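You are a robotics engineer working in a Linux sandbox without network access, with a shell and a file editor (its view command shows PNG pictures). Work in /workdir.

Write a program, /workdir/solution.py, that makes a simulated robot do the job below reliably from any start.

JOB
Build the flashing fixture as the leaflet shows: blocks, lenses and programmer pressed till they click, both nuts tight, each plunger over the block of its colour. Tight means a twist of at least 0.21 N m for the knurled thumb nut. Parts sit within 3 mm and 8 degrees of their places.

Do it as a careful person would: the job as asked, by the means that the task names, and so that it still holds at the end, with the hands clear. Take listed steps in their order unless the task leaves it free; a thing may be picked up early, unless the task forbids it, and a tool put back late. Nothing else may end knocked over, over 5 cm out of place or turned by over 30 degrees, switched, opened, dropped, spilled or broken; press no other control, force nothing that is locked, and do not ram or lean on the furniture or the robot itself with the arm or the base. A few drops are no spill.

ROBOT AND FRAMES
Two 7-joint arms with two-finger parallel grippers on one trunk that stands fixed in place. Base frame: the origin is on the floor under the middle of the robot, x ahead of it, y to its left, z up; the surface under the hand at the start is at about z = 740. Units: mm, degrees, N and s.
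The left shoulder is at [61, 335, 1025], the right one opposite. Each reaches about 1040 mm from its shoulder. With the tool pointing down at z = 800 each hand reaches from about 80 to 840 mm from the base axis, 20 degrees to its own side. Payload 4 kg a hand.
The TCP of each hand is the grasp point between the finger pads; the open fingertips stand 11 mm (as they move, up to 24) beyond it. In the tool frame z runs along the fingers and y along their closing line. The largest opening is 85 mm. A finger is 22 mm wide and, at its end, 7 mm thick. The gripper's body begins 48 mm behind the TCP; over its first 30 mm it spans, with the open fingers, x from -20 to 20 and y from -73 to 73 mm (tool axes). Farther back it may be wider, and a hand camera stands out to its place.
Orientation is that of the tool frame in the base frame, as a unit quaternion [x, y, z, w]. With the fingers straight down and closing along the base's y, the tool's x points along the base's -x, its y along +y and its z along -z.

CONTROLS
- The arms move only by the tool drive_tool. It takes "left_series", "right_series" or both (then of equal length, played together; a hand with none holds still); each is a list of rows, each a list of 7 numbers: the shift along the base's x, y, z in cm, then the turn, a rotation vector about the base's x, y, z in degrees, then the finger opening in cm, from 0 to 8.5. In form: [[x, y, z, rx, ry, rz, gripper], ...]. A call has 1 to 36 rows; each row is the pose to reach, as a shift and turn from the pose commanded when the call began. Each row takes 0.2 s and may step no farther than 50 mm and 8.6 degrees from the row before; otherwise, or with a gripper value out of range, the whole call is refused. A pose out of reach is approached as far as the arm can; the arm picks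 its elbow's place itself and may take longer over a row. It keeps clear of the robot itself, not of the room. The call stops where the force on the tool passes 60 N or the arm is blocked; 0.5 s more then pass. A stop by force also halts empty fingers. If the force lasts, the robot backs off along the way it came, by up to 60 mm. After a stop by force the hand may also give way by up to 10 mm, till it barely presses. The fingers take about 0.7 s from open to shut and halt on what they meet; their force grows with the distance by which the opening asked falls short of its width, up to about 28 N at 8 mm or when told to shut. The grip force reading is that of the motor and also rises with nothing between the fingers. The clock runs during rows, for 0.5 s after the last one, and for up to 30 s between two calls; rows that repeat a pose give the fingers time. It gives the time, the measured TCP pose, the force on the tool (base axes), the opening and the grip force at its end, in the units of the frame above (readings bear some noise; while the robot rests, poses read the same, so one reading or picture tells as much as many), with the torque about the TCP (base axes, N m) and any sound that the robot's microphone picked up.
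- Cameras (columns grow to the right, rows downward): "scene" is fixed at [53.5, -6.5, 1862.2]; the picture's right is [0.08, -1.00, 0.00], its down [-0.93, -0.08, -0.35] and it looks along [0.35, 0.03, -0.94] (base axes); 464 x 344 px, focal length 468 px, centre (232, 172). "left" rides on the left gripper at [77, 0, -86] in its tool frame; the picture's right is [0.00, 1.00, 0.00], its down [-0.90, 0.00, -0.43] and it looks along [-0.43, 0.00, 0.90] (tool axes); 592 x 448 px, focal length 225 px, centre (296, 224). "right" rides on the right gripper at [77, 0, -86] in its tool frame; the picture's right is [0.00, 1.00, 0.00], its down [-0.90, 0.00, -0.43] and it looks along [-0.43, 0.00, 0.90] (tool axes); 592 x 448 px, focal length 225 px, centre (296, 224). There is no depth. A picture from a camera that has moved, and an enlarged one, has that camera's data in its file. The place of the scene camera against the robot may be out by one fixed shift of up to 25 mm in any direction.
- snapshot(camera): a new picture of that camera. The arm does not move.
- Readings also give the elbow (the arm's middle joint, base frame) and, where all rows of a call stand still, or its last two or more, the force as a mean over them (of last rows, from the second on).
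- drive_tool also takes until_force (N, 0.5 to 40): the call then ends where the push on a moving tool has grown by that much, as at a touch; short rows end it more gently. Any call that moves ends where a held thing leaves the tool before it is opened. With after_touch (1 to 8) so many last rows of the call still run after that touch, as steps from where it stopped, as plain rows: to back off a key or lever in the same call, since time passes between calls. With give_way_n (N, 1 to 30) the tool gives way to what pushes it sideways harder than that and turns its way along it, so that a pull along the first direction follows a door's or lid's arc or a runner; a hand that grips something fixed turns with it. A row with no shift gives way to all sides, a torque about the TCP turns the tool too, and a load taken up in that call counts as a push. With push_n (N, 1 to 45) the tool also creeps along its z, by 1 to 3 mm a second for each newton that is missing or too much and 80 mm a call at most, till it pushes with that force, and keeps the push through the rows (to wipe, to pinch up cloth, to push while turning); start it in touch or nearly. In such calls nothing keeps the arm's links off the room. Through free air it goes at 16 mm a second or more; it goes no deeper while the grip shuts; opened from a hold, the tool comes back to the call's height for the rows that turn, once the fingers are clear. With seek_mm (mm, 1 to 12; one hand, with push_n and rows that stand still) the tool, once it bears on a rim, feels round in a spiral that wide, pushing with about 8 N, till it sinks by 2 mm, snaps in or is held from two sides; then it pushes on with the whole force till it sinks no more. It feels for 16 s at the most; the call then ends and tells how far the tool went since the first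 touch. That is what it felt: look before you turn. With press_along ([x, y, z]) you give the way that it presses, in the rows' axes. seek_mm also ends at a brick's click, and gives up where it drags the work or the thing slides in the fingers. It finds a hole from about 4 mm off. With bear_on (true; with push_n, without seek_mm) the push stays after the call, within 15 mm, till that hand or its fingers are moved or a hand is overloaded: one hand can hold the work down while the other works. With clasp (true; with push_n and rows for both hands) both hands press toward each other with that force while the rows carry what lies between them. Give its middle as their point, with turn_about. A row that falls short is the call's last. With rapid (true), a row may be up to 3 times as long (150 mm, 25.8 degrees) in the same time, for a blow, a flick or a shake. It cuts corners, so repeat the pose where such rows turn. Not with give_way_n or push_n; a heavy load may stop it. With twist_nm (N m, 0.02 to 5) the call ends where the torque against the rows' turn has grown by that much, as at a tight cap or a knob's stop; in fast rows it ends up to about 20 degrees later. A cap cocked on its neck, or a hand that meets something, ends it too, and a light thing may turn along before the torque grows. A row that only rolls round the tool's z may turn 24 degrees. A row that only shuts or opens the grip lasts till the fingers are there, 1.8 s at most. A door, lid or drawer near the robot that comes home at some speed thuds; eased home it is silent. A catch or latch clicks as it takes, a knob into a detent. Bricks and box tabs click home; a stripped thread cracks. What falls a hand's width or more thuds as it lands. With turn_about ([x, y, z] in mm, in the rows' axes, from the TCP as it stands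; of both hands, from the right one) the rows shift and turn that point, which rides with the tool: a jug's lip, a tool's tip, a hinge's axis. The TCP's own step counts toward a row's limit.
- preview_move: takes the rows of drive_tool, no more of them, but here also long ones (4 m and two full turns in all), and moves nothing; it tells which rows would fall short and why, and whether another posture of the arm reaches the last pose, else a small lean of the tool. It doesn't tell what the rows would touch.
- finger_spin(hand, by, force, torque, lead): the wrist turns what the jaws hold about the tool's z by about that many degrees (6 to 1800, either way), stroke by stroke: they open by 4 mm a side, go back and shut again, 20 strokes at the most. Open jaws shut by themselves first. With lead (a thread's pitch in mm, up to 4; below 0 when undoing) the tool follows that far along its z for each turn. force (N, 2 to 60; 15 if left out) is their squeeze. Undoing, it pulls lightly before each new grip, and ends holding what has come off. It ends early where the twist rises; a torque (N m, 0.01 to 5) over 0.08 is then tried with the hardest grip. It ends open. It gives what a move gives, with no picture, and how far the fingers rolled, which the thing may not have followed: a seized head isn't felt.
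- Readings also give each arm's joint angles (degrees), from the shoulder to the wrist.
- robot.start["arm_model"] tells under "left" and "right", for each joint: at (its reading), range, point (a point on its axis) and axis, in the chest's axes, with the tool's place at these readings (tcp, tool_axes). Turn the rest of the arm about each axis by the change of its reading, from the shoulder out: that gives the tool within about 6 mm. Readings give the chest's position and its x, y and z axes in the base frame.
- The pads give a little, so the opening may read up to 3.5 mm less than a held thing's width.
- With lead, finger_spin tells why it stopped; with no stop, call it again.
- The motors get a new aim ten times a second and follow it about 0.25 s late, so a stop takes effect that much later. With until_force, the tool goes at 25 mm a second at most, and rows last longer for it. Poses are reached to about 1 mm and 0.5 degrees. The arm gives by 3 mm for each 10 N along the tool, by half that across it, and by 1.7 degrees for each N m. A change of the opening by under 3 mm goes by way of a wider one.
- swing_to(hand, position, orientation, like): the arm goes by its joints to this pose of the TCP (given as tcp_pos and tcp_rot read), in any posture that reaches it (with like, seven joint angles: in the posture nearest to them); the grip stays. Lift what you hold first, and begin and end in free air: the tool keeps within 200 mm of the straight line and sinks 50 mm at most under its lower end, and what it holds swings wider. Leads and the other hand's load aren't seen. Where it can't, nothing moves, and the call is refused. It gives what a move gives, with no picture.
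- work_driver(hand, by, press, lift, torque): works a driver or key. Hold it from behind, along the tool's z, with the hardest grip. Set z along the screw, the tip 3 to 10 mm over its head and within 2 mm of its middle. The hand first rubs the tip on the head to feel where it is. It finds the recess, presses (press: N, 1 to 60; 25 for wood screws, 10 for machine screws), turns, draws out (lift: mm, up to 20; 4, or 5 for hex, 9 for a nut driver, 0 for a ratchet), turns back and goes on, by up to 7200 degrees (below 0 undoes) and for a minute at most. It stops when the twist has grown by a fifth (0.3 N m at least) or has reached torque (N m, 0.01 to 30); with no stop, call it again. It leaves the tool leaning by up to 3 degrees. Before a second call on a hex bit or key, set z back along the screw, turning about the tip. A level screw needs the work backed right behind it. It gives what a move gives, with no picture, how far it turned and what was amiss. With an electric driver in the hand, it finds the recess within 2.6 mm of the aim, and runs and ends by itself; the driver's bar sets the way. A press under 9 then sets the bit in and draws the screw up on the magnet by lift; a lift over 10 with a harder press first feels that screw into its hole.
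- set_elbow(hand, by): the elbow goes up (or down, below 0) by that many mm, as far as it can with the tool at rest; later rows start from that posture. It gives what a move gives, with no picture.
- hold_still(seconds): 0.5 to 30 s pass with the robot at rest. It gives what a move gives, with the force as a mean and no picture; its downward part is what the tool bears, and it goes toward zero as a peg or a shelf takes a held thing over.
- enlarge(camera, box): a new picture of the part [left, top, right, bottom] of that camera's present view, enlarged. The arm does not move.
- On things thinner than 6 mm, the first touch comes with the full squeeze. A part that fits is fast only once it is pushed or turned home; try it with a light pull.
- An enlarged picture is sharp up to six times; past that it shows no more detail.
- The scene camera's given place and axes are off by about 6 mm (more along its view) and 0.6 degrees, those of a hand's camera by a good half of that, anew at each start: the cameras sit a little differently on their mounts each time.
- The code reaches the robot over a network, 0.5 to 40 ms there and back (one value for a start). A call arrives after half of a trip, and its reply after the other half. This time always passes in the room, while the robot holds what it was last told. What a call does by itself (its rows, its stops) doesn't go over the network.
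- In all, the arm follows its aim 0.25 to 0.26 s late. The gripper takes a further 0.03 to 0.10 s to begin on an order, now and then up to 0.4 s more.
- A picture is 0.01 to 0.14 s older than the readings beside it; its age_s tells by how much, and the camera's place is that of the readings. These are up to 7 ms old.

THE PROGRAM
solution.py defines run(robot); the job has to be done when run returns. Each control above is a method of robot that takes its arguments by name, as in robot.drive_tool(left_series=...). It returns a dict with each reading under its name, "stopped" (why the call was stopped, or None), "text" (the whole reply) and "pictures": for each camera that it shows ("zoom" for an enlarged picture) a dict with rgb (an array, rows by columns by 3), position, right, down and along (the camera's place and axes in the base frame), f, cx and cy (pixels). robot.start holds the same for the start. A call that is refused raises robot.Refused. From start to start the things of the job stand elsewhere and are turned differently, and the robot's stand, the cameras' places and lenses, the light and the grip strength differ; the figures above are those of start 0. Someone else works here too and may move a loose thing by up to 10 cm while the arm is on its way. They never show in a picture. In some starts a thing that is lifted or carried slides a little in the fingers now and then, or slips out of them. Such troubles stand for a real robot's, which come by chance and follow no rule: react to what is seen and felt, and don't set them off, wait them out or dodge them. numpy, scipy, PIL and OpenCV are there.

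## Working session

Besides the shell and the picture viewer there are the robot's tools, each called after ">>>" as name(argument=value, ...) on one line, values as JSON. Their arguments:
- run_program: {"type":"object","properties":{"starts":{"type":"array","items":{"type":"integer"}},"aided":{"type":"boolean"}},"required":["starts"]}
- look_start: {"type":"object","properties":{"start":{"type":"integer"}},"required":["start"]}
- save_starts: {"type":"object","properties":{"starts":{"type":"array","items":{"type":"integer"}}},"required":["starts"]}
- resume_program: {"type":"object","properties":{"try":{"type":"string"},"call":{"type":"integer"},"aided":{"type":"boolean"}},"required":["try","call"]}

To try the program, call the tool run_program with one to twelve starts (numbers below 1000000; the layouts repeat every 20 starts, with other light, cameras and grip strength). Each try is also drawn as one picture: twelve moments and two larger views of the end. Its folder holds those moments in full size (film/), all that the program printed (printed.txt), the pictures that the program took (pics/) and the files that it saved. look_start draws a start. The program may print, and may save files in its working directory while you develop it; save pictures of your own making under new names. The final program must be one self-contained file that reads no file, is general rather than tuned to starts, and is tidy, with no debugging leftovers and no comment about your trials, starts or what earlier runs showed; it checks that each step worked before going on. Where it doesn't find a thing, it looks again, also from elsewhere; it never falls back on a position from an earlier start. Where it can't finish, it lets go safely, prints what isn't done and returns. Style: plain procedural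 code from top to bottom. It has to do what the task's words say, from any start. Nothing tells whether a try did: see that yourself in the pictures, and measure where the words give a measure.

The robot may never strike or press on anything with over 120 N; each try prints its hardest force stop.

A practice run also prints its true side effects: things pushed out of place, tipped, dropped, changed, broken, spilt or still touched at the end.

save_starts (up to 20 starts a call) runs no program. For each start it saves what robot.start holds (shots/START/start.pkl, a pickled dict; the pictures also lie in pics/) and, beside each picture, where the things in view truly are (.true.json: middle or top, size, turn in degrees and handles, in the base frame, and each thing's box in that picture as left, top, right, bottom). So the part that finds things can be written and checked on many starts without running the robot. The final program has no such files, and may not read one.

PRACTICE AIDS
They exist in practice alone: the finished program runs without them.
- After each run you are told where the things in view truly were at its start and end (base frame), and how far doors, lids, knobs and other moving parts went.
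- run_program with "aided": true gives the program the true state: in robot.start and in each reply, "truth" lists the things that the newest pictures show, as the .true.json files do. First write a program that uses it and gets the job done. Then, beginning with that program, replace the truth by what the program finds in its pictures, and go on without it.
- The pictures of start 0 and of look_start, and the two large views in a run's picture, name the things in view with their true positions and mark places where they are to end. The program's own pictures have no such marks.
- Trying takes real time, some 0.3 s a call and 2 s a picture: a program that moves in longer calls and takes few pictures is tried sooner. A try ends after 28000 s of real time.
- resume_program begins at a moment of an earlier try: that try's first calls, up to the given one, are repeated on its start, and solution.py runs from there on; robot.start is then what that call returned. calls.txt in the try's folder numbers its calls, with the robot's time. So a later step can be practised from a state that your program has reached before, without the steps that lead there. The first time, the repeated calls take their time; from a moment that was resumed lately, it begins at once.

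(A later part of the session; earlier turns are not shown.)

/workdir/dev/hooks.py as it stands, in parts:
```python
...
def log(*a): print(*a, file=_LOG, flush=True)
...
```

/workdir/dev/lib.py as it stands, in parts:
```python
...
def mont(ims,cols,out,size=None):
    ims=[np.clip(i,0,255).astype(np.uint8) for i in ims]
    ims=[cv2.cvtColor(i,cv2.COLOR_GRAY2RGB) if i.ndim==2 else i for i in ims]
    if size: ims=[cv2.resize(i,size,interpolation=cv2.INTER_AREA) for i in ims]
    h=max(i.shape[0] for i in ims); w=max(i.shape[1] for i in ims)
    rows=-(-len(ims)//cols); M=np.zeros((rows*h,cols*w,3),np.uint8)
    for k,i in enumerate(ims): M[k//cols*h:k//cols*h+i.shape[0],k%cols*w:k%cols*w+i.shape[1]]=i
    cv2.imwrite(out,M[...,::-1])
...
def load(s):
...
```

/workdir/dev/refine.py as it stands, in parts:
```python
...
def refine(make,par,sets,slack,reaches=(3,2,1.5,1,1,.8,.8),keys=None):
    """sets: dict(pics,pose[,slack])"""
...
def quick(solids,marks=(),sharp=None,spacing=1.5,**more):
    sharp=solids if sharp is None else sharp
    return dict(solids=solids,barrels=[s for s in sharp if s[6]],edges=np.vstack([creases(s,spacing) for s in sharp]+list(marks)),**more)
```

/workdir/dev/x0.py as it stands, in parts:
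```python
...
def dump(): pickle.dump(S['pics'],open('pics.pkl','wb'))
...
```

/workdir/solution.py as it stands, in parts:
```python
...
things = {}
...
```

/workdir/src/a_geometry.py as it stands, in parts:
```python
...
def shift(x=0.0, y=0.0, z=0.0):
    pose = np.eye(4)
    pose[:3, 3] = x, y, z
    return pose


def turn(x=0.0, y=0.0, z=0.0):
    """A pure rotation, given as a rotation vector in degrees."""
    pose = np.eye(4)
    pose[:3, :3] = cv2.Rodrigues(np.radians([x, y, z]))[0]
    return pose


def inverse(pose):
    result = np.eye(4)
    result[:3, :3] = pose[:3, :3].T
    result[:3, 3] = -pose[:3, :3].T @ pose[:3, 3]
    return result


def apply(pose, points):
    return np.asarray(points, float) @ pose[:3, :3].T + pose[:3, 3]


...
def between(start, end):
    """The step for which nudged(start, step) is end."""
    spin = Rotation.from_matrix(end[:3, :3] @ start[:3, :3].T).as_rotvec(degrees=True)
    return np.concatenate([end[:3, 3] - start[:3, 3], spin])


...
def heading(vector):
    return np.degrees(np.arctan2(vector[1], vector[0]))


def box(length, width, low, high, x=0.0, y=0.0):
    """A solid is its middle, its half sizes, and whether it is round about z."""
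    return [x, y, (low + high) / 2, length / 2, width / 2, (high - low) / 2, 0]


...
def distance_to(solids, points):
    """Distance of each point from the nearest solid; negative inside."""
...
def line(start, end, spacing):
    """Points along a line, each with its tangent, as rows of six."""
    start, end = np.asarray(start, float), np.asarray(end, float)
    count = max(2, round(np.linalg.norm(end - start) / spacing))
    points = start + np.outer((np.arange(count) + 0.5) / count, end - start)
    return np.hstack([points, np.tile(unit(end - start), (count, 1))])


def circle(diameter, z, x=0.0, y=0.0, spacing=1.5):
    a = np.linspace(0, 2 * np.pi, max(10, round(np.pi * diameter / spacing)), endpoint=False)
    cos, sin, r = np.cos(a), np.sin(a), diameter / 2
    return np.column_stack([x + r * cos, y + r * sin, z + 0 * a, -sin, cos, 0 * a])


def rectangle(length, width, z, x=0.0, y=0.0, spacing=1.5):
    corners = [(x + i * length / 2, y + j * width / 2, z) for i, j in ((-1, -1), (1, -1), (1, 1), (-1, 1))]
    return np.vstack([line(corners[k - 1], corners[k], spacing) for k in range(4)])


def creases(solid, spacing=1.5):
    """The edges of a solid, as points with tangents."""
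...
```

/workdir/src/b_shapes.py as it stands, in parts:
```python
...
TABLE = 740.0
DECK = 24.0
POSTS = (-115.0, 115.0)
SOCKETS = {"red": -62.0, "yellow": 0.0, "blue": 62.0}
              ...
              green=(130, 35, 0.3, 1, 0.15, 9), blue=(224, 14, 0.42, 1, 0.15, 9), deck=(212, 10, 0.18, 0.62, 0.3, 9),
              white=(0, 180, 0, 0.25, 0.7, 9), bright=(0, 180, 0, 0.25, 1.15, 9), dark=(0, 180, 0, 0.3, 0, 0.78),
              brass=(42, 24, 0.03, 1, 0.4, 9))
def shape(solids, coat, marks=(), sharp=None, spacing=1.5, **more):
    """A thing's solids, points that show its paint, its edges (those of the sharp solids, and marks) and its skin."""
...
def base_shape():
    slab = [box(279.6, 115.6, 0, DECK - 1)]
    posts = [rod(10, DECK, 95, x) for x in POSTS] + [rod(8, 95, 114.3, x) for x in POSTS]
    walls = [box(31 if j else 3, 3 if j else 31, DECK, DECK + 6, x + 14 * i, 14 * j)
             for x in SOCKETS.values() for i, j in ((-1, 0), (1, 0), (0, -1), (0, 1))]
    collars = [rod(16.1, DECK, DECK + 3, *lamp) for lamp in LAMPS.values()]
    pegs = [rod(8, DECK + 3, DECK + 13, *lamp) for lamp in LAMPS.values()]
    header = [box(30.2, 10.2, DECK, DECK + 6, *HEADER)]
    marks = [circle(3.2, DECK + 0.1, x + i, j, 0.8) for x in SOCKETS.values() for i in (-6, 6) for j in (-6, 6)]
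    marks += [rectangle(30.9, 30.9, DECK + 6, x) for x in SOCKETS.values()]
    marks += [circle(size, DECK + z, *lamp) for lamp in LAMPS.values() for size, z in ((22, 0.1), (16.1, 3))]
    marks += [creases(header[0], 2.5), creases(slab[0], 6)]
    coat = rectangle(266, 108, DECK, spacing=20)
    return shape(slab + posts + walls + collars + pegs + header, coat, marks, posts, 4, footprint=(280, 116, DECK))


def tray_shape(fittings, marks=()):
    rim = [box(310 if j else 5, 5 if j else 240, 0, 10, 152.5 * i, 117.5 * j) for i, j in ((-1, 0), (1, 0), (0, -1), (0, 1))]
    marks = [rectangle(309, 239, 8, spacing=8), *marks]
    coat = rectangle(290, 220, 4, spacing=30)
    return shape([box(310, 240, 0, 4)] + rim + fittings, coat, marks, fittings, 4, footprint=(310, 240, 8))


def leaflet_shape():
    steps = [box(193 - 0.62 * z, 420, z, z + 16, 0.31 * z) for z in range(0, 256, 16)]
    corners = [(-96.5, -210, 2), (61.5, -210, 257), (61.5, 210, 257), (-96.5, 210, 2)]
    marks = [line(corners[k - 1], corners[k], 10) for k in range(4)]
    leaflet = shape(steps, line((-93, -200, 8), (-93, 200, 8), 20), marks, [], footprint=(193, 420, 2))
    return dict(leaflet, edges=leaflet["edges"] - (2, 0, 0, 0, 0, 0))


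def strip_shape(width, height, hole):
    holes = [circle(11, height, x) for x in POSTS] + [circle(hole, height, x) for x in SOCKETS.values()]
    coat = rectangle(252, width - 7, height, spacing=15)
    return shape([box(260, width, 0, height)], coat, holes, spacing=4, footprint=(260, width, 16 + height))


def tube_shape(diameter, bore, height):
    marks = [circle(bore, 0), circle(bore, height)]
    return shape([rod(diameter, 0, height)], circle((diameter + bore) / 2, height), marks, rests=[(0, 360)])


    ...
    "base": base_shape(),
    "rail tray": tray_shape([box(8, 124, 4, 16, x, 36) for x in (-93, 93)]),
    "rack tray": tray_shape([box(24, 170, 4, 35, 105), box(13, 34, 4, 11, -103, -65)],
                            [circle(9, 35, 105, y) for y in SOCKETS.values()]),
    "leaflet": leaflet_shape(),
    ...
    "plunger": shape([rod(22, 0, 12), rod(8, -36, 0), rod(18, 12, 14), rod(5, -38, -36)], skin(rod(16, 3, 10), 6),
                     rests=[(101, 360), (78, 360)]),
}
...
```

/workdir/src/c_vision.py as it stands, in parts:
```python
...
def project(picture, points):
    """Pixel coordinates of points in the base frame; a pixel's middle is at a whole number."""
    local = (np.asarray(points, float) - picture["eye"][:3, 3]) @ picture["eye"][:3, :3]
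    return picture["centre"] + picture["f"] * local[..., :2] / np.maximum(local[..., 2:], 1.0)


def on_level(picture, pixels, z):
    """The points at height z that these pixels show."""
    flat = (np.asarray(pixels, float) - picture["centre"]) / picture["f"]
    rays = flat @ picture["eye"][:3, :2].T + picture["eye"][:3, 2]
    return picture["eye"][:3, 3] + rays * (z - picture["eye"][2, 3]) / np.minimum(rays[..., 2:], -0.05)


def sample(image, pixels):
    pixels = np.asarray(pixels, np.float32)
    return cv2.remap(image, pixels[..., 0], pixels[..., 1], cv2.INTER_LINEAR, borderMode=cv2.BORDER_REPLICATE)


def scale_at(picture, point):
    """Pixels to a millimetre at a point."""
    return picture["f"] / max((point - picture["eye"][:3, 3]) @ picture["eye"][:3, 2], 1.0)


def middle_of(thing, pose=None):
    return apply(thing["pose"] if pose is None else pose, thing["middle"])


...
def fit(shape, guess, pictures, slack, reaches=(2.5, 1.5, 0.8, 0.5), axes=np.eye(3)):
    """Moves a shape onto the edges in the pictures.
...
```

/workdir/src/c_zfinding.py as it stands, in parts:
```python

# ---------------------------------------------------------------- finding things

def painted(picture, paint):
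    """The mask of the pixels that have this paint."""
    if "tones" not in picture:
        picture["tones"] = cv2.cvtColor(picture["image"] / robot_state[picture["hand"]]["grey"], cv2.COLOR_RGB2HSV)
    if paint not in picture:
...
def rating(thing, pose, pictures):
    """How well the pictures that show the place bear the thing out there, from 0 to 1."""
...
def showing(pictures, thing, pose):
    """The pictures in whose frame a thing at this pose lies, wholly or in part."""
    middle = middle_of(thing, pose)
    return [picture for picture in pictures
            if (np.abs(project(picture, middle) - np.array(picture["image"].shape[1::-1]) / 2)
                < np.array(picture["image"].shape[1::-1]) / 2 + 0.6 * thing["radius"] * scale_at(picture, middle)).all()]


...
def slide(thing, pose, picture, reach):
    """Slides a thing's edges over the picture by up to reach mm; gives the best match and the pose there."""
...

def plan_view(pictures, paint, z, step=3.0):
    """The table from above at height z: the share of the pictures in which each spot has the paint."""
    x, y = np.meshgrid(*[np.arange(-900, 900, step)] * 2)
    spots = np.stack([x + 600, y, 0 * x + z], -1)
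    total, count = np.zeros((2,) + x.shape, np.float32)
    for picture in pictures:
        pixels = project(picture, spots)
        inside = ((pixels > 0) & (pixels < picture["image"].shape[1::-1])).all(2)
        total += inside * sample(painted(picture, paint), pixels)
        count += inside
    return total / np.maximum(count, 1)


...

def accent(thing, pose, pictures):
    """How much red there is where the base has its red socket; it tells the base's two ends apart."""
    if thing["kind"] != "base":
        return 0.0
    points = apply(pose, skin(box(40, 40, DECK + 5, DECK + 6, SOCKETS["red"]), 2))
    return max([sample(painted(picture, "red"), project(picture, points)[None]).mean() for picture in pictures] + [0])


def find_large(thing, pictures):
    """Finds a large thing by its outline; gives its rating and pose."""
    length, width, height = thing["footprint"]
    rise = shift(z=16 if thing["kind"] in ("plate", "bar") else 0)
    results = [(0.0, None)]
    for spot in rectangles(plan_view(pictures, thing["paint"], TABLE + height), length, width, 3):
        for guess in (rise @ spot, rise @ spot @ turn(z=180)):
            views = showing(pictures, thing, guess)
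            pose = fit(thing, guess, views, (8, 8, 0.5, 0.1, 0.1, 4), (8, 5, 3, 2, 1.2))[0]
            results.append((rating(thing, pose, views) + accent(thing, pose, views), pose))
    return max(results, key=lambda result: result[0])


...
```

View /workdir/a.png

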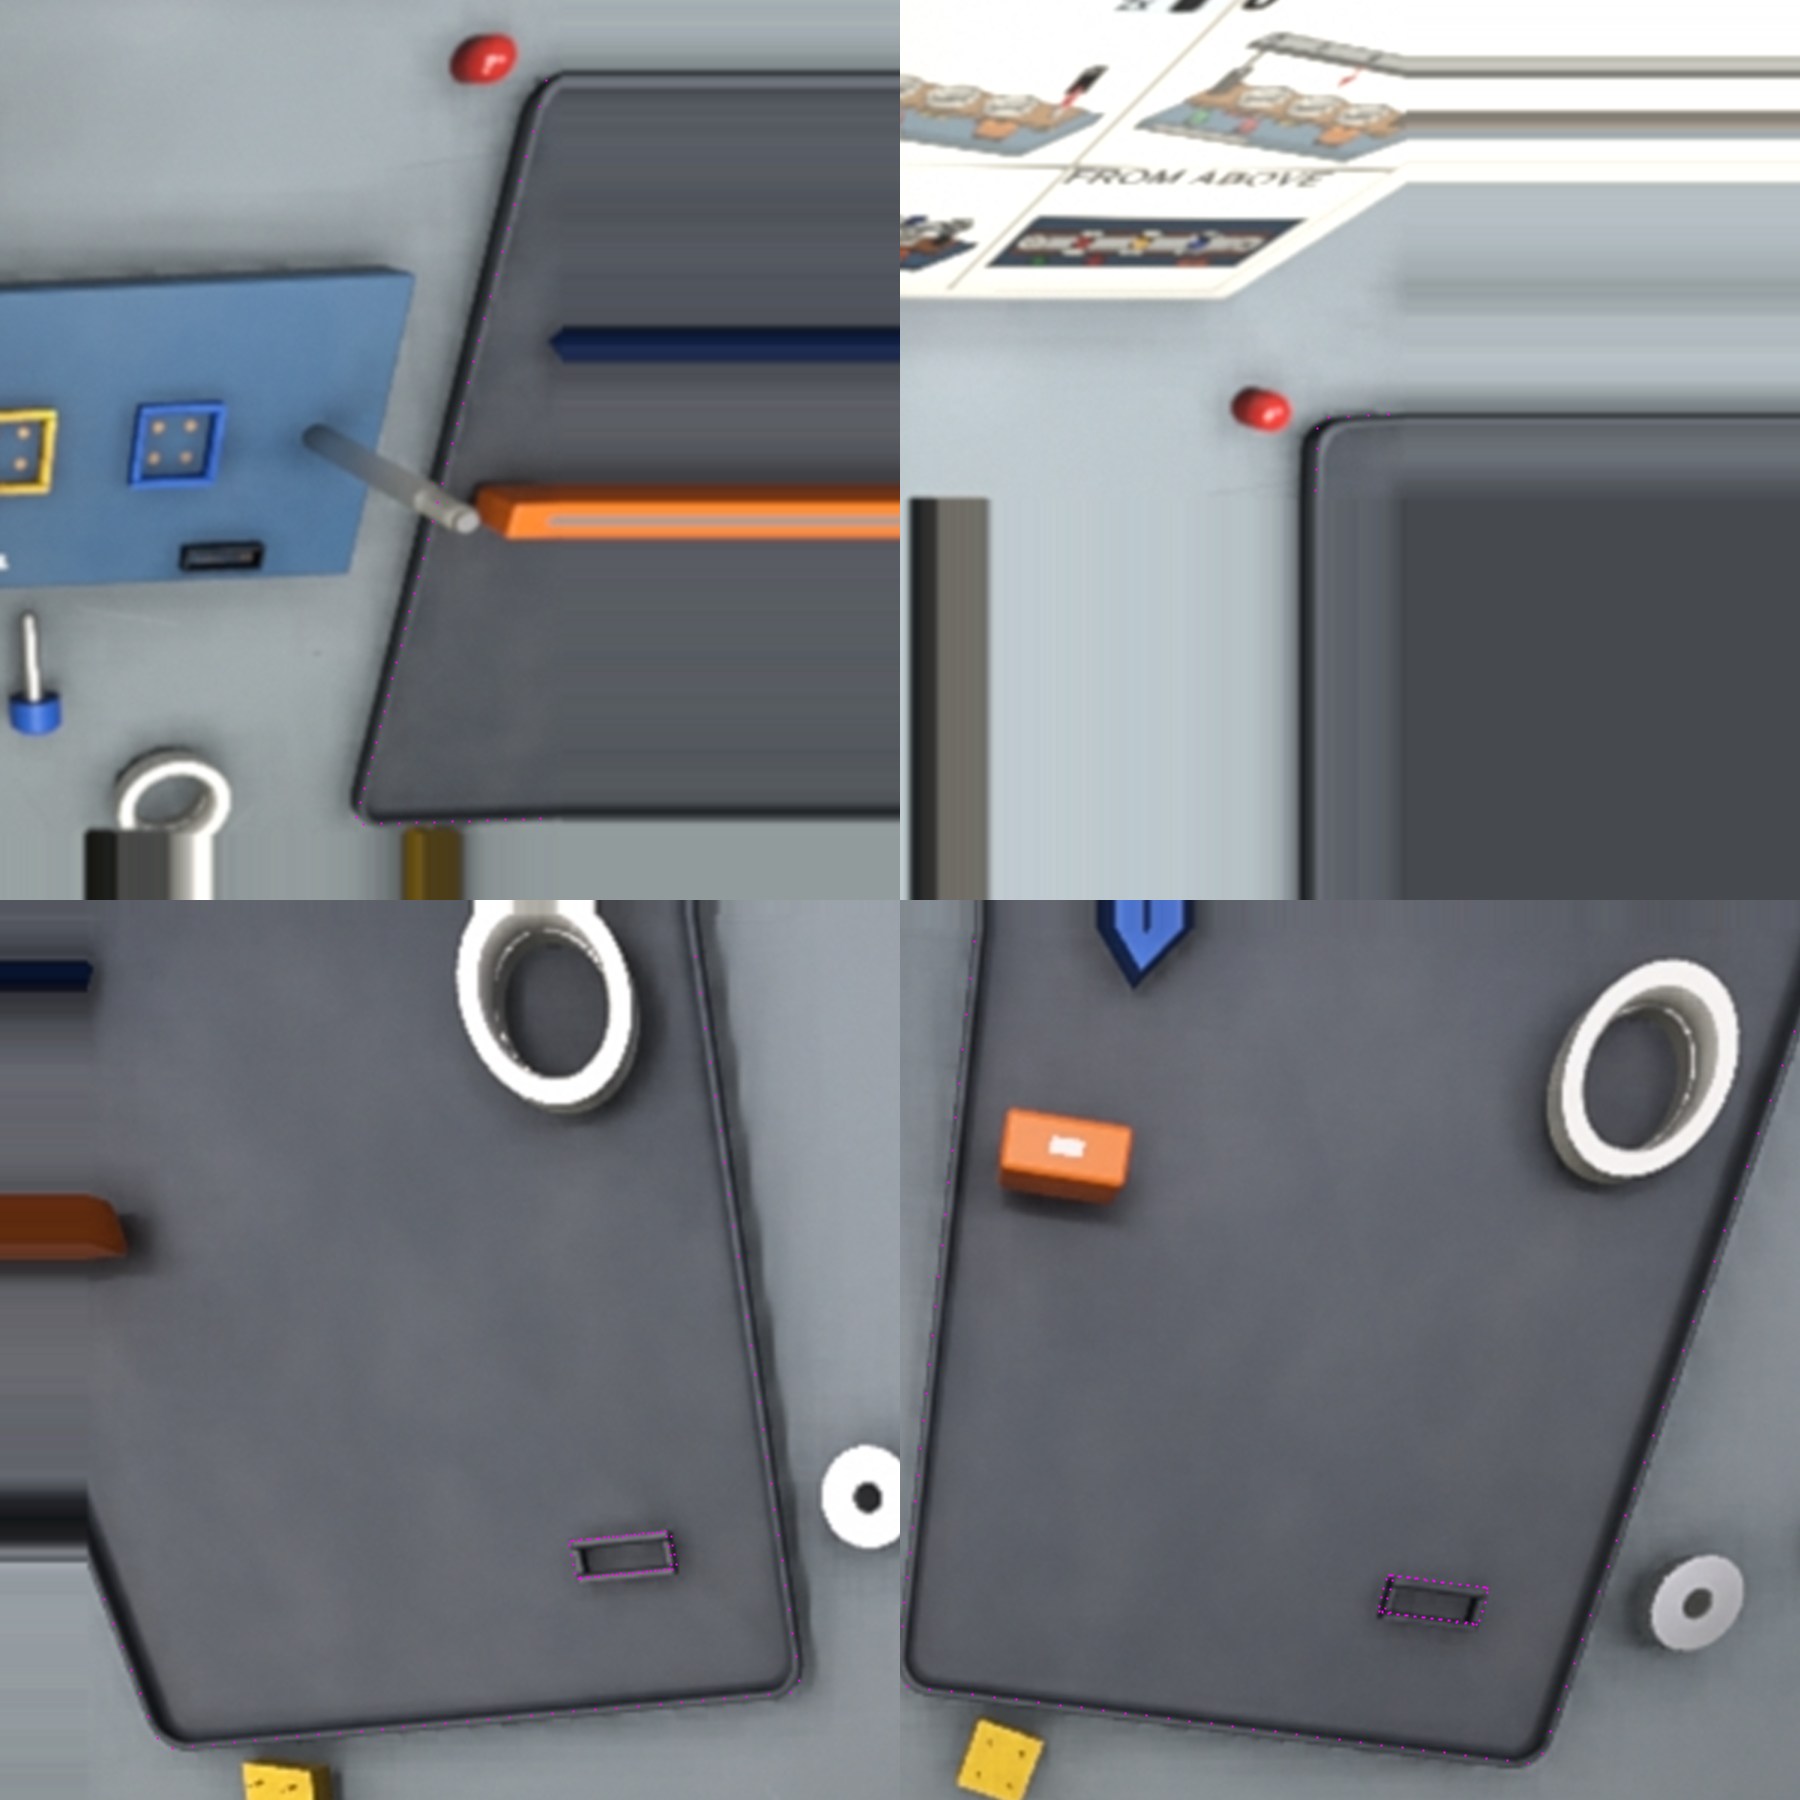

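```bash
cd /workdir; cat > dev/e3.py <<'EOF'
exec(open('/workdir/dev/refine.py').read())
L=pickle.load(open('dev/large.pkl','rb')); rack=[];rail=[]
for s in (0,1,2,3,4,5,6,8,10,11,17,19):
    P,T,cal=load(s); S=[p for p in P if p['f']<450]
    rack.append(dict(pics=showing(S,things[2],L[s][2]),pose=shift(-1.5)@L[s][2]))
    if s not in (4,6,11): rail.append(dict(pics=showing(S,things[1],L[s][1]),pose=shift(z=-16)@L[s][4]@turn(z=180*(abs(heading(L[s][4][:,0]))>90))@shift(0,-60)))
def rim(q): return [box(q['L'] if j else q['t'], q['t'] if j else q['W'], 0, q['z'], (q['L']-q['t'])/2 * i, (q['W']-q['t'])/2 * j) for i, j in ((-1, 0), (1, 0), (0, -1), (0, 1))]+[box(q['L'],q['W'],0,4)]
def rimm(q): return [rectangle(q['L'],q['W'],z,spacing=8) for z in (0,q['z'])]+[rectangle(q['L']-2*q['t'],q['W']-2*q['t'],z,spacing=8) for z in (4,q['z'])]
def mk(q):
    f=[box(q['rw'],q['rl'],4,q['rh'],q['rx'],q['ry']),box(q['hw'],q['hl'],4,q['hh'],q['hx'],q['hy'])]
    return quick(f+rim(q),rimm(q)+[circle(q['d'],q['rh'],q['rx'],q['ry']+y*62) for y in (-1,0,1)],f,spacing=3)
par=refine(mk,dict(L=310,W=240,t=4,z=10,rw=22,rl=170,rh=33,rx=105,ry=0,hw=12,hl=34,hh=10,hx=-103.5,hy=-64,d=8.5),rack,(3,3,.05,.05,.05,2),(1.5,1,1,.8,.8))
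print([ (r['pose'][:2,3]).round(1).tolist() for r in rack[:5]])
def mk2(q):
    f=[box(q['w'],q['l'],4,16,s*q['x'],q['y']) for s in (-1,1)]
    return quick(f+rim(q)+[box(260,54,16,24,0,60),box(260,28,16,26,0,-10)],rimm(q),f,spacing=3)
par=refine(mk2,dict(par,w=8,l=124,x=93,y=36),rail,(3,3,.05,.05,.05,2),(3,2,1.5,1,1,.8,.8),keys=['w','l','x','y'])
print([ between(r['guess'],r['pose'])[[0,1,5]].round(1).tolist() for r in rail])
ims=[]
for s in (3,8,9,13,14,15):
    P,T,cal=load(s); S=[p for p in P if p['f']<450]
    ims.append(255*plan_view(S,'bright',742)[::-1,120:470].T[::-1])
ims.append(255*plan_view(S,'orange',764)[::-1,120:470].T[::-1])
ims.append(255*plan_view(S,'dark',748)[::-1,120:470].T[::-1])
mont(ims,3,'a.png')
EOF
python3 dev/e3.py
```

```text
0.58 {'L': 308.92, 'W': 238.13, 't': 3.47, 'z': 9.79, 'rw': 23.42, 'rl': 169.53, 'rh': 33.86, 'rx': 106.45, 'ry': 0.1, 'hw': 12.0, 'hl': 33.74, 'hh': 10.24, 'hx': -104.14, 'hy': -63.81, 'd': 9.13}
[[406.9, -265.1], [456.8, -165.5], [406.3, -314.2], [456.7, -264.5], [507.3, -114.9]]
0.75 {'w': 7.52, 'l': 123.22, 'x': 92.23, 'y': 36.58}
[[0.4, -0.5, 0.1], [0.3, -1.6, 0.0], [0.2, -0.4, 0.1], [1.1, -0.6, 0.1], [0.1, -1.0, -0.2], [0.8, -1.2, -0.0], [1.0, -1.3, 0.1], [0.5, -0.6, 0.1], [0.6, -0.7, 0.2]]
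```

View /workdir/a.png

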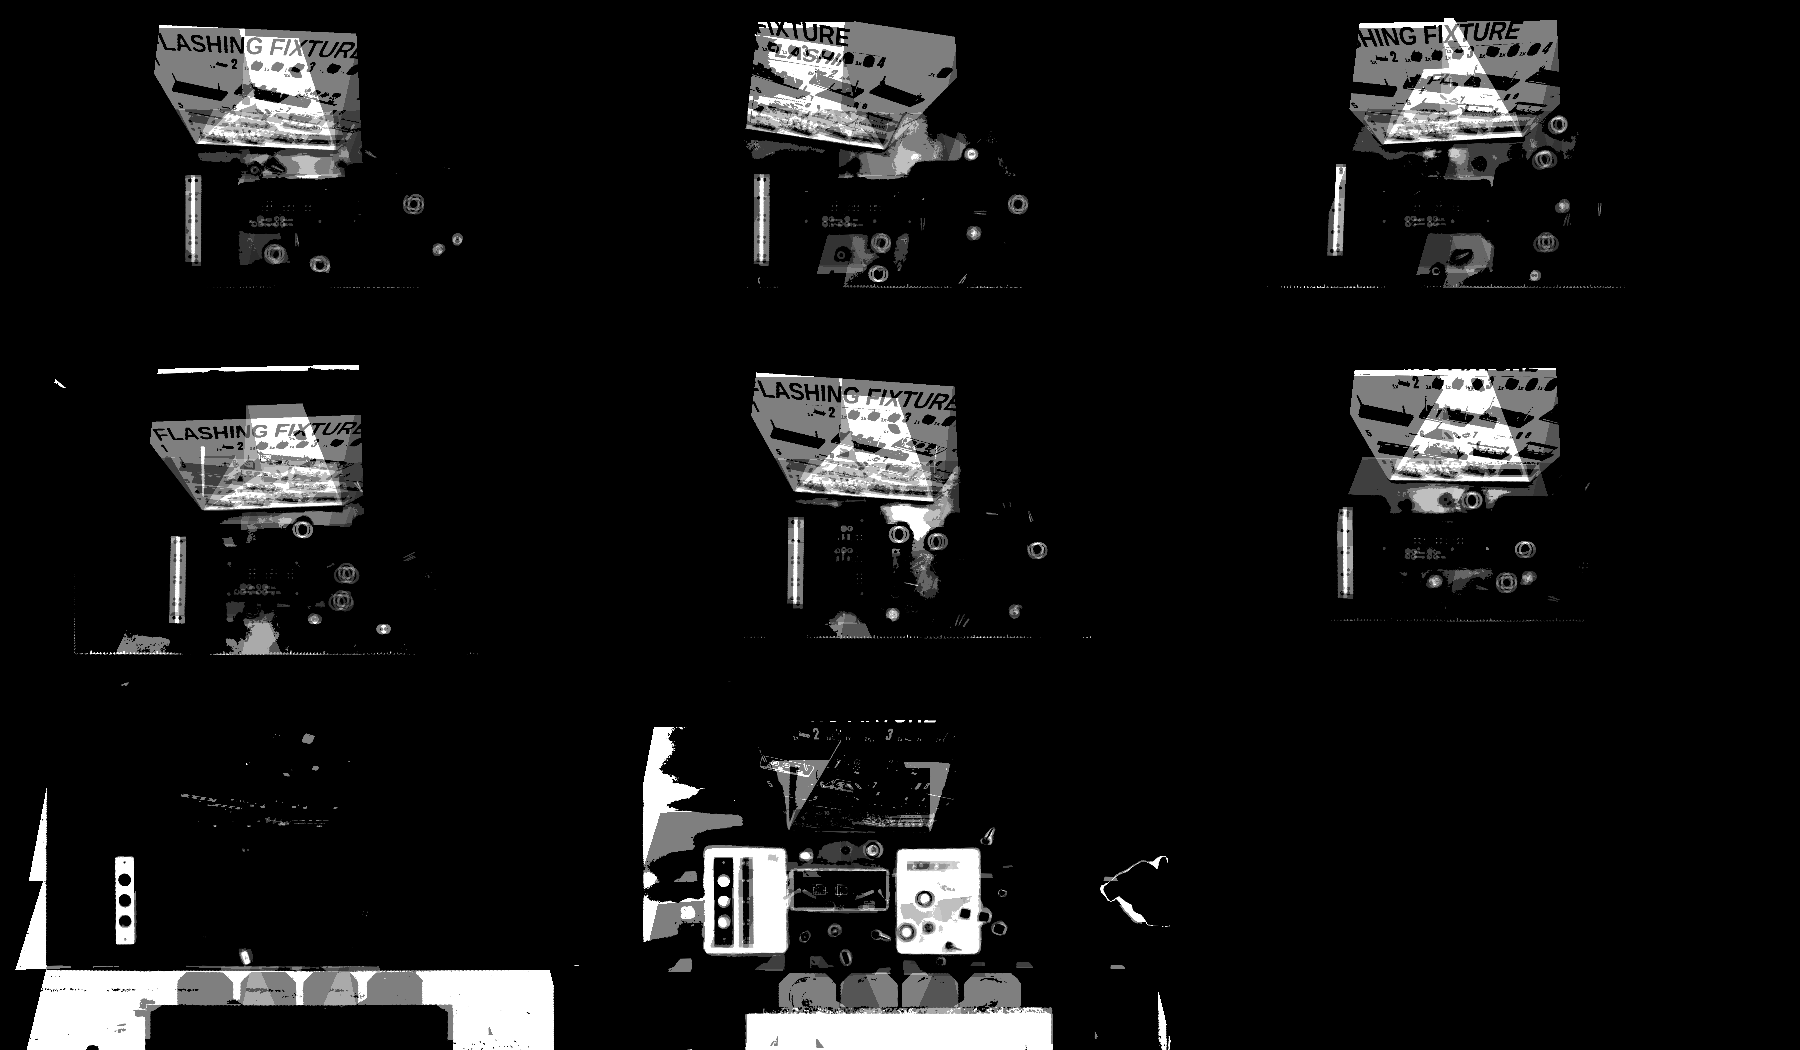

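```bash
cd /workdir; python3 - <<'EOF'
s=open('/workdir/src/b_shapes.py').read()
old=s[s.index('def tray_shape'):s.index('def tube_shape')]
new='''def tray_shape(fittings, marks=()):
    rim = [box(309 if j else 4, 4 if j else 238, 0, 10, 152.5 * i, 117 * j) for i, j in ((-1, 0), (1, 0), (0, -1), (0, 1))]
    marks = [rectangle(length, length - 71, z, spacing=12) for length, z in ((309, 0), (309, 10), (302, 4))] + list(marks)
    return shape([box(309, 238, 0, 4)] + rim + fittings, rectangle(298, 227, 8, spacing=15), marks, fittings, 4,
                 surround=rectangle(333, 262, 8, spacing=15))


def leaflet_shape():
    steps = [box(193 - 0.62 * z, 420, z, z + 16, 0.31 * z) for z in range(0, 256, 16)]
    corners = [(-98, -211, 2), (60, -211, 257), (60, 211, 257), (-98, 211, 2)]
    marks = [line(corners[k - 1], corners[k], 10) for k in range(4)]
    surround = [line((-110, -205, 4), (-110, 205, 4), 20)] + [line((-94, y, 4), (-94, 1.2 * y, 4), 5) for y in (-215, 215)]
    return shape(steps, line((-94, -208, 4), (-94, 208, 4), 10), marks, [], surround=np.vstack(surround))


def strip_shape(width, height, hole):
    holes = [circle(11, height, x) for x in POSTS] + [circle(hole, height, x) for x in SOCKETS.values()]
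    return shape([box(260, width, 0, height)], rectangle(252, width - 9, height, spacing=10), holes, spacing=4,
                 surround=rectangle(276, width + 14, height, spacing=10))


'''
s=s.replace(old,new).replace('''    coat = rectangle(266, 108, DECK, spacing=20)
    return shape(slab + posts + walls + collars + pegs + header, coat, marks, posts, 4, footprint=(280, 116, DECK))''','''    return shape(slab + posts + walls + collars + pegs + header, rectangle(266, 104, DECK, spacing=15), marks, posts, 4,
                 surround=rectangle(310, 146, DECK, spacing=15))''')
s=s.replace('''tray_shape([box(8, 124, 4, 16, x, 36) for x in (-93, 93)])''','''tray_shape([box(8, 124, 4, 16, x, 36) for x in (-92, 92)])''').replace('''[box(24, 170, 4, 35, 105), box(13, 34, 4, 11, -103, -65)],
                            [circle(9, 35, 105, y)''','''[box(23.6, 170, 4, 34, 106.3), box(12, 34, 4, 10.3, -104, -64)],
                            [circle(9, 34, 106.3, y)''')
s=s.replace("bright=(0, 180, 0, 0.25, 1.15, 9)","bright=(0, 180, 0, 0.25, 1.2, 9)")
open('/workdir/src/b_shapes.py','w').write(s)
s=open('/workdir/src/c_zfinding.py').read()
old=s[s.index('def plan_view'):s.index('def accent')]
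new='''def plan_view(pictures, paint, z):
    """The table from above at height z: the share of the pictures in which each spot has the paint."""
    spots = np.stack(np.meshgrid(np.arange(*PLAN[0], PLAN_STEP), np.arange(*PLAN[1], PLAN_STEP), z), -1)[:, :, 0]
    total, count = np.zeros((2,) + spots.shape[:2], np.float32)
    for picture in pictures:
        pixels = project(picture, spots)
        inside = ((pixels > 0) & (pixels < picture["image"].shape[1::-1])).all(2)
        total += inside * sample(painted(picture, paint), pixels)
        count += inside
    return total / np.maximum(count, 1)


def likely_places(thing, pictures, z, count=4):
    """The poses at height z in which a thing's coat has its paint and its surround has not."""
    view = cv2.GaussianBlur(plan_view(pictures, thing["paint"], z + thing["coat"][0, 2]), (0, 0), 0.6)
    half = int(np.linalg.norm(thing["surround"][:, :2], axis=1).max() / PLAN_STEP) + 1
    best, yaws = np.zeros((2,) + view.shape)
    for yaw in range(-90, 90, 2):
        kernel = np.zeros((2 * half + 1,) * 2, np.float32)
        for points, sign in ((thing["coat"], 1), (thing["surround"][:, :3], -1)):
            cells = np.round(apply(turn(z=yaw), points) / PLAN_STEP + half).astype(int)
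            np.add.at(kernel, (cells[:, 1], cells[:, 0]), sign / len(points))
        match = cv2.filter2D(view, -1, kernel, borderType=cv2.BORDER_CONSTANT)
        yaws[match > best] = yaw
        best = np.maximum(best, match)
    poses = []
    for _ in range(count):
        column, row = cv2.minMaxLoc(best)[3]
        poses.append(shift(PLAN[0][0] + column * PLAN_STEP, PLAN[1][0] + row * PLAN_STEP, z) @ turn(z=yaws[row, column]))
        cv2.circle(best, (column, row), 20, 0, -1)
    return poses


'''
s=s.replace(old,new)
old=s[s.index('    length, width, height = thing["footprint"]'):s.index('            views = showing')]
new='''    results = [(0.0, None)]
    for place in likely_places(thing, pictures, TABLE + 16 * (thing["kind"] in ("plate", "bar"))):
        for guess in (place, place @ turn(z=180)):
'''
s=s.replace(old,new).replace('''finding things

''','''finding things

PLAN, PLAN_STEP = ((100, 1200), (-850, 850)), 3.0


''')
s+='''

def ground(point, subject):
    """The height of what a thing would rest on at this point."""
    level = TABLE
    for thing in things:
        if thing is not subject and thing["pose"] is not None and "surround" in thing:
            slab = thing["solids"][0]
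            if (np.abs(apply(inverse(thing["pose"]), point)[:2]) < slab[3:5]).all():
                level = max(level, thing["pose"][2, 3] + 2 * slab[5])
    return level


def silhouette(thing, picture, grow):
    """The mask of the pixels that a thing's solids, grown by some mm, cover."""
    mask = np.zeros(picture["image"].shape[:2], np.uint8)
    signs = np.array([(i, j, k) for i in (-1, 1) for j in (-1, 1) for k in (-1, 1)])
    for solid in thing["solids"][1 if "tray" in thing["kind"] else 0:]:
        grown = np.add(solid, (0, 0, 0, grow, grow, grow, 0))
        points = creases(grown, 4)[:, :3] if solid[6] else grown[:3] + signs * grown[3:6]
        pixels = np.clip(project(picture, apply(thing["pose"], points)), -9000, 9000)
        cv2.fillConvexPoly(mask, cv2.convexHull(np.int32(np.round(pixels))), 1)
    return mask


def patches(picture):
    """The patches of a picture that stand out from the table and that no known thing explains."""
    scale = scale_at(picture, on_level(picture, np.array(picture["image"].shape[1::-1]) / 2, TABLE))
    background = cv2.medianBlur(picture["rgb"], min(2 * int(30 * scale) + 1, 201)) + np.float32(12)
    strange = (np.abs(np.log((picture["image"] + 12) / background)).max(2) > 0.27).astype(np.uint8)
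    for thing in things:
        if thing["pose"] is not None:
            strange[silhouette(thing, picture, 3) > 0] = 0
    strange = cv2.morphologyEx(strange, cv2.MORPH_OPEN, np.ones((int(2 * scale) + 1,) * 2, np.uint8))
    joined = cv2.morphologyEx(strange, cv2.MORPH_CLOSE, np.ones((int(6 * scale) + 1,) * 2, np.uint8))
    count, labels, boxes, _ = cv2.connectedComponentsWithStats(joined)
    return [np.argwhere((labels == label) & (strange > 0))[:, ::-1]
            for label in range(1, count) if 50 < boxes[label, 4] / scale ** 2 < 9000]


def resting(thing, picture, pixel):
    """The poses in which a thing might rest with its middle at this pixel."""
    poses = []
    for tilt, period in thing["rests"]:
        slant = turn(y=tilt)
        rise = -apply(slant, thing["skin"] - thing["middle"])[:, 2].min() - 0.3 * max(0, tilt - 103)
        middle = on_level(picture, pixel, ground(on_level(picture, pixel, TABLE + rise), thing) + rise)
        poses += [shift(*middle) @ turn(z=yaw) @ slant @ shift(*-thing["middle"]) for yaw in range(0, max(period, 1), 12)]
    return poses


def settle_on(thing, guess, pictures, reaches=(2.5, 1.5, 1.0, 0.7)):
    """Fits a loose thing, which may lean a little, to the pictures."""
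    about_middle = dict(thing, **{"subject": thing})
    return fit(thing, guess, pictures, (4, 4, 1.5, 3, 3, 10), reaches)[0]


def candidates(thing, picture, patch):
    """The best matches of a thing in a patch of a picture, each with its pose."""
    spots = on_level(picture, patch, TABLE + 12)
    low, high = spots.min(0), spots.max(0)
    scale = scale_at(picture, (low + high) / 2)
    if painted(picture, thing["paint"])[patch[:, 1], patch[:, 0]].sum() < 25 * scale ** 2 and thing["kind"] != "nut":
        return []
    pixel = project(picture, (low + high) / 2)
    matches = [slide(thing, pose, picture, (high - low).max() / 2 + 8) for pose in resting(thing, picture, pixel)]
    return sorted(matches, key=lambda match: -match[0])[:2]


def find_small(wanted, pictures):
    """Looks for small things in the pictures and notes the poses of those that it finds."""
    for _ in range(3):
        missing = [thing for thing in wanted if thing["pose"] is None]
        sorts = {(thing["kind"], thing["paint"]): thing for thing in missing}
        sightings = []
        for picture in pictures if missing else ():
            for patch in patches(picture):
                for sort, thing in sorts.items():
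                    for match, guess in candidates(thing, picture, patch):
                        if match > 0.2 and rating(thing, guess, [picture]) > 0.1:
                            views = showing(pictures, thing, guess)
                            pose = settle_on(thing, guess, views)
                            sightings.append((rating(thing, pose, views), sort, pose))
        for score, sort, pose in sorted(sightings, key=lambda sighting: -sighting[0]):
            thing = next((t for t in missing if t["pose"] is None and (t["kind"], t["paint"]) == sort), None)
            SEEN.append((score, sort, pose)) #DEV
            if score > 0.4 and thing and not crowded(thing, pose):
                thing["pose"], thing["score"] = pose, score
        if all(thing["pose"] is None for thing in missing):
            break


def crowded(thing, pose):
    """Whether a thing at this pose would lie inside another."""
    points = apply(pose, thing["skin"] * 0.7 + thing["middle"] * 0.3)
    return any((distance_to(other["solids"], apply(inverse(other["pose"]), points)) < 0).mean() > 0.25
               for other in things if other is not thing and other["pose"] is not None)
SEEN = [] #DEV
'''
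s=s.replace('''    about_middle = dict(thing, **{"subject": thing})
''','')
open('/workdir/src/c_zfinding.py','w').write(s)
s=open('/workdir/src/b_shapes.py').read()
s=s.replace("rests=[(0, 360)]","rests=[(0, 0)]").replace("rests=[(101, 360), (78, 360)]","rests=[(79, 360), (102, 360)]")
open('/workdir/src/b_shapes.py','w').write(s)
EOF
cat > dev/e1.py <<'EOF'
exec(open('/workdir/dev/lib.py').read())
from multiprocessing import Pool
cv2.setNumThreads(1)
def one(s):
    P,T,cal=load(s); S=[p for p in P if p['f']<450]; t0=time.time(); msg=''
    for t in [things[i] for i in (0,4,5,2,1,3)]:
        sc,pose=find_large(t,S); t['pose']=pose
        msg+=f" {t['kind'][:4]} {sc:.2f} {pose[0,3]:.0f},{pose[1,3]:.0f},{heading(pose[:,0]):.0f}|"
    print(s,msg,round(time.time()-t0),flush=True)
    return [t['pose'] for t in things[:6]]
with Pool(2) as p: out=p.map(one,range(20),1)
pickle.dump(out,open('dev/large.pkl','wb'))
EOF
export OMP_NUM_THREADS=1 OPENBLAS_NUM_THREADS=1; python3 dev/e1.py
```

```text
1  base 1.19 490,130,-90| plat 0.99 448,504,-178| bar 0.99 451,434,-178| rack 0.79 457,-166,0| rail 0.78 450,442,2| leaf 0.64 755,49,-0| 11
0  base 1.18 440,30,-90| plat 0.93 405,387,-180| bar 0.74 405,317,-180| rack 0.87 407,-265,0| rail 0.62 405,324,-0| leaf 0.62 735,14,-4| 12
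2  base 1.14 440,-19,-90| plat 0.88 409,362,172| bar 0.76 400,293,172| rack 0.85 406,-314,-0| rail 0.74 401,301,-8| leaf 0.42 740,-73,-0| 12
3  base 1.17 490,31,-90| plat 0.94 455,387,-180| bar 0.65 455,317,0| rack 0.81 457,-264,-0| rail 0.62 455,325,0| leaf 0.67 766,96,-3| 12
4  base 1.20 463,206,35| plat 0.89 503,534,180| bar 0.93 502,463,180| rack 0.87 507,-115,0| rail 0.72 502,472,-0| leaf 0.62 834,209,5| 11
5  base 1.15 490,131,-90| plat 0.99 470,495,175| bar 0.98 463,425,175| rack 0.65 456,-164,-0| rail 0.69 464,433,-5| leaf 0.70 770,116,1| 12
6  base 1.16 540,180,-90| plat 0.91 504,544,178| bar 0.98 502,474,-2| rack 0.80 507,-115,0| rail 0.74 503,482,-2| leaf 0.63 835,140,-2| 12
7  base 1.22 640,81,-90| plat 0.98 605,438,-180| bar 0.82 605,367,-180| rack 0.68 606,-215,-0| rail 0.75 605,376,0| leaf 1.00 942,29,1| 13
8  base 1.08 491,130,-90| plat 0.96 458,478,180| bar 0.91 458,407,-0| rack 0.79 457,-165,0| rail 0.73 458,416,-0| leaf 0.68 788,237,-9| 11
9  base 1.09 491,180,-90| plat 0.93 489,549,178| bar 0.95 487,478,178| rack 0.80 457,-115,0| rail 0.70 487,486,-2| leaf 0.59 785,142,3| 12
10  base 1.21 489,130,-90| plat 0.99 439,473,-179| bar 0.99 440,403,1| rack 0.90 457,-165,0| rail 0.74 440,411,1| leaf 0.85 780,221,-6| 11
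11  base 1.14 488,159,176| plat 0.99 505,487,180| bar 0.96 505,417,-0| rack 0.84 507,-165,-0| rail 0.74 505,425,0| leaf 0.74 825,62,1| 13
12  base 1.17 436,115,85| plat 0.98 405,494,0| bar 0.98 405,424,0| rack 0.81 407,-165,-0| rail 0.52 405,427,0| leaf 0.42 724,4,2| 12
13  base 1.08 440,80,-90| plat 0.88 424,432,179| bar 0.72 423,362,-1| rack 0.84 407,-215,0| rail 0.65 423,370,-1| leaf 0.35 733,86,2| 13
14  base 1.26 488,122,-180| plat 0.94 479,381,179| bar 0.81 478,311,-1| rack 0.68 457,-265,0| rail 0.67 479,321,-0| leaf 0.64 767,102,-4| 13
15  base 1.12 540,180,-90| plat 0.90 506,524,-180| bar 0.97 507,454,0| rack 0.87 506,-115,-0| rail 0.74 507,462,1| leaf 0.59 815,121,-1| 15
16  base 1.30 540,180,-90| plat 0.87 517,559,-179| bar 0.92 519,489,-179| rack 0.87 507,-115,-0| rail 0.73 519,497,1| leaf 0.44 839,166,-4| 12
17  base 1.17 490,30,-90| plat 0.93 454,387,0| bar 0.79 455,317,-180| rack 0.65 457,-265,0| rail 0.66 455,324,0| leaf 0.66 775,85,0| 12
18  base 1.10 490,-20,-90| plat 0.91 440,354,-177| bar 0.77 443,284,-178| rack 0.71 457,-314,-0| rail 0.64 443,294,3| leaf 0.74 777,30,2| 11
19  base 1.18 440,30,-90| plat 0.89 404,386,0| bar 0.75 405,317,-180| rack 0.85 407,-266,-0| rail 0.66 405,323,0| leaf 0.49 728,27,4| 11
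```

```bash
cd /workdir; cat > dev/e4.py <<'EOF'
exec(open('/workdir/dev/lib.py').read())
from multiprocessing import Pool
cv2.setNumThreads(1)
L=pickle.load(open('dev/large.pkl','rb'))
CENTRE=dict(plunger=-12,block=12.5,ring=8,nut=7.5,bush=8,sleeve=20,programmer=15)
def one(s):
    P,T,cal=load(s); S=[p for p in P if p['f']<450]; t0=time.time(); SEEN.clear()
    for t,p in zip(things,L[s]): t['pose']=p
    find_small(things[6:],S)
    msg=f"{s} {time.time()-t0:.0f}s"
    for t in things[6:]:
        if t['pose'] is None: msg+=f" MISSING {t['paint']} {t['kind']}"; continue
        c=[x for x in T if t['kind'] in x['name'].replace('nest ring','ring') and (t['paint'] not in SOCKETS or t['paint'] in x['name'])]
        e=min([(apply(t['pose'],(0,0,CENTRE.get(t['kind'],0)))-x['centre'] for x in c)][0],key=np.linalg.norm) if c else np.zeros(3)
        if np.linalg.norm(e)>2.2 or t['score']<.6: msg+=f" {t['paint']} {t['kind']} {t['score']:.2f} {e.round(1)}"
    false=[(round(sc,2),k[0],p[:2,3].round()) for sc,k,p in SEEN if sc>.35 and all(t['pose'] is None or np.linalg.norm(middle_of(t)-middle_of(t,p))>8 or t['kind']!=k[0] for t in things[6:])]
    print(msg,'FALSE',sorted(false,key=lambda f:-f[0])[:2],flush=True)
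    return [t['pose'] for t in things]
with Pool(2) as p: out=p.map(one,[int(a) for a in sys.argv[1:]] or range(20),1)
if len(out)==20: pickle.dump(out,open('dev/all.pkl','wb'))
EOF
export OMP_NUM_THREADS=1 OPENBLAS_NUM_THREADS=1; python3 dev/e4.py 0 1 2 3
```

```text
0 21s red plunger 0.59 [ 0.6 -0.5  0. ] blue plunger 0.52 [2.  3.5 3.1] MISSING dark sleeve FALSE [(np.float64(0.52), 'bush', array([544., -62.])), (np.float64(0.5), 'bush', array([544., -63.]))]
1 31s red plunger 0.60 [-0.  -0.7  0.1] blue plunger 0.46 [ 2.6 -0.5 -3.7] FALSE [(np.float64(0.54), 'programmer', array([729., 739.])), (np.float64(0.49), 'lens', array([340., -55.]))]
2 18s MISSING yellow plunger blue plunger 0.65 [2.4 0.2 0.9] FALSE [(np.float64(0.56), 'nut', array([ 658., -275.])), (np.float64(0.53), 'lens', array([ 299., -298.]))]
3 22s red plunger 0.58 [ 1.1 -0.   0.4] yellow plunger 0.59 [ 1.8 -0.6  0.6] FALSE [(np.float64(0.53), 'bush', array([617.,  82.])), (np.float64(0.53), 'bush', array([617.,  82.]))]
```

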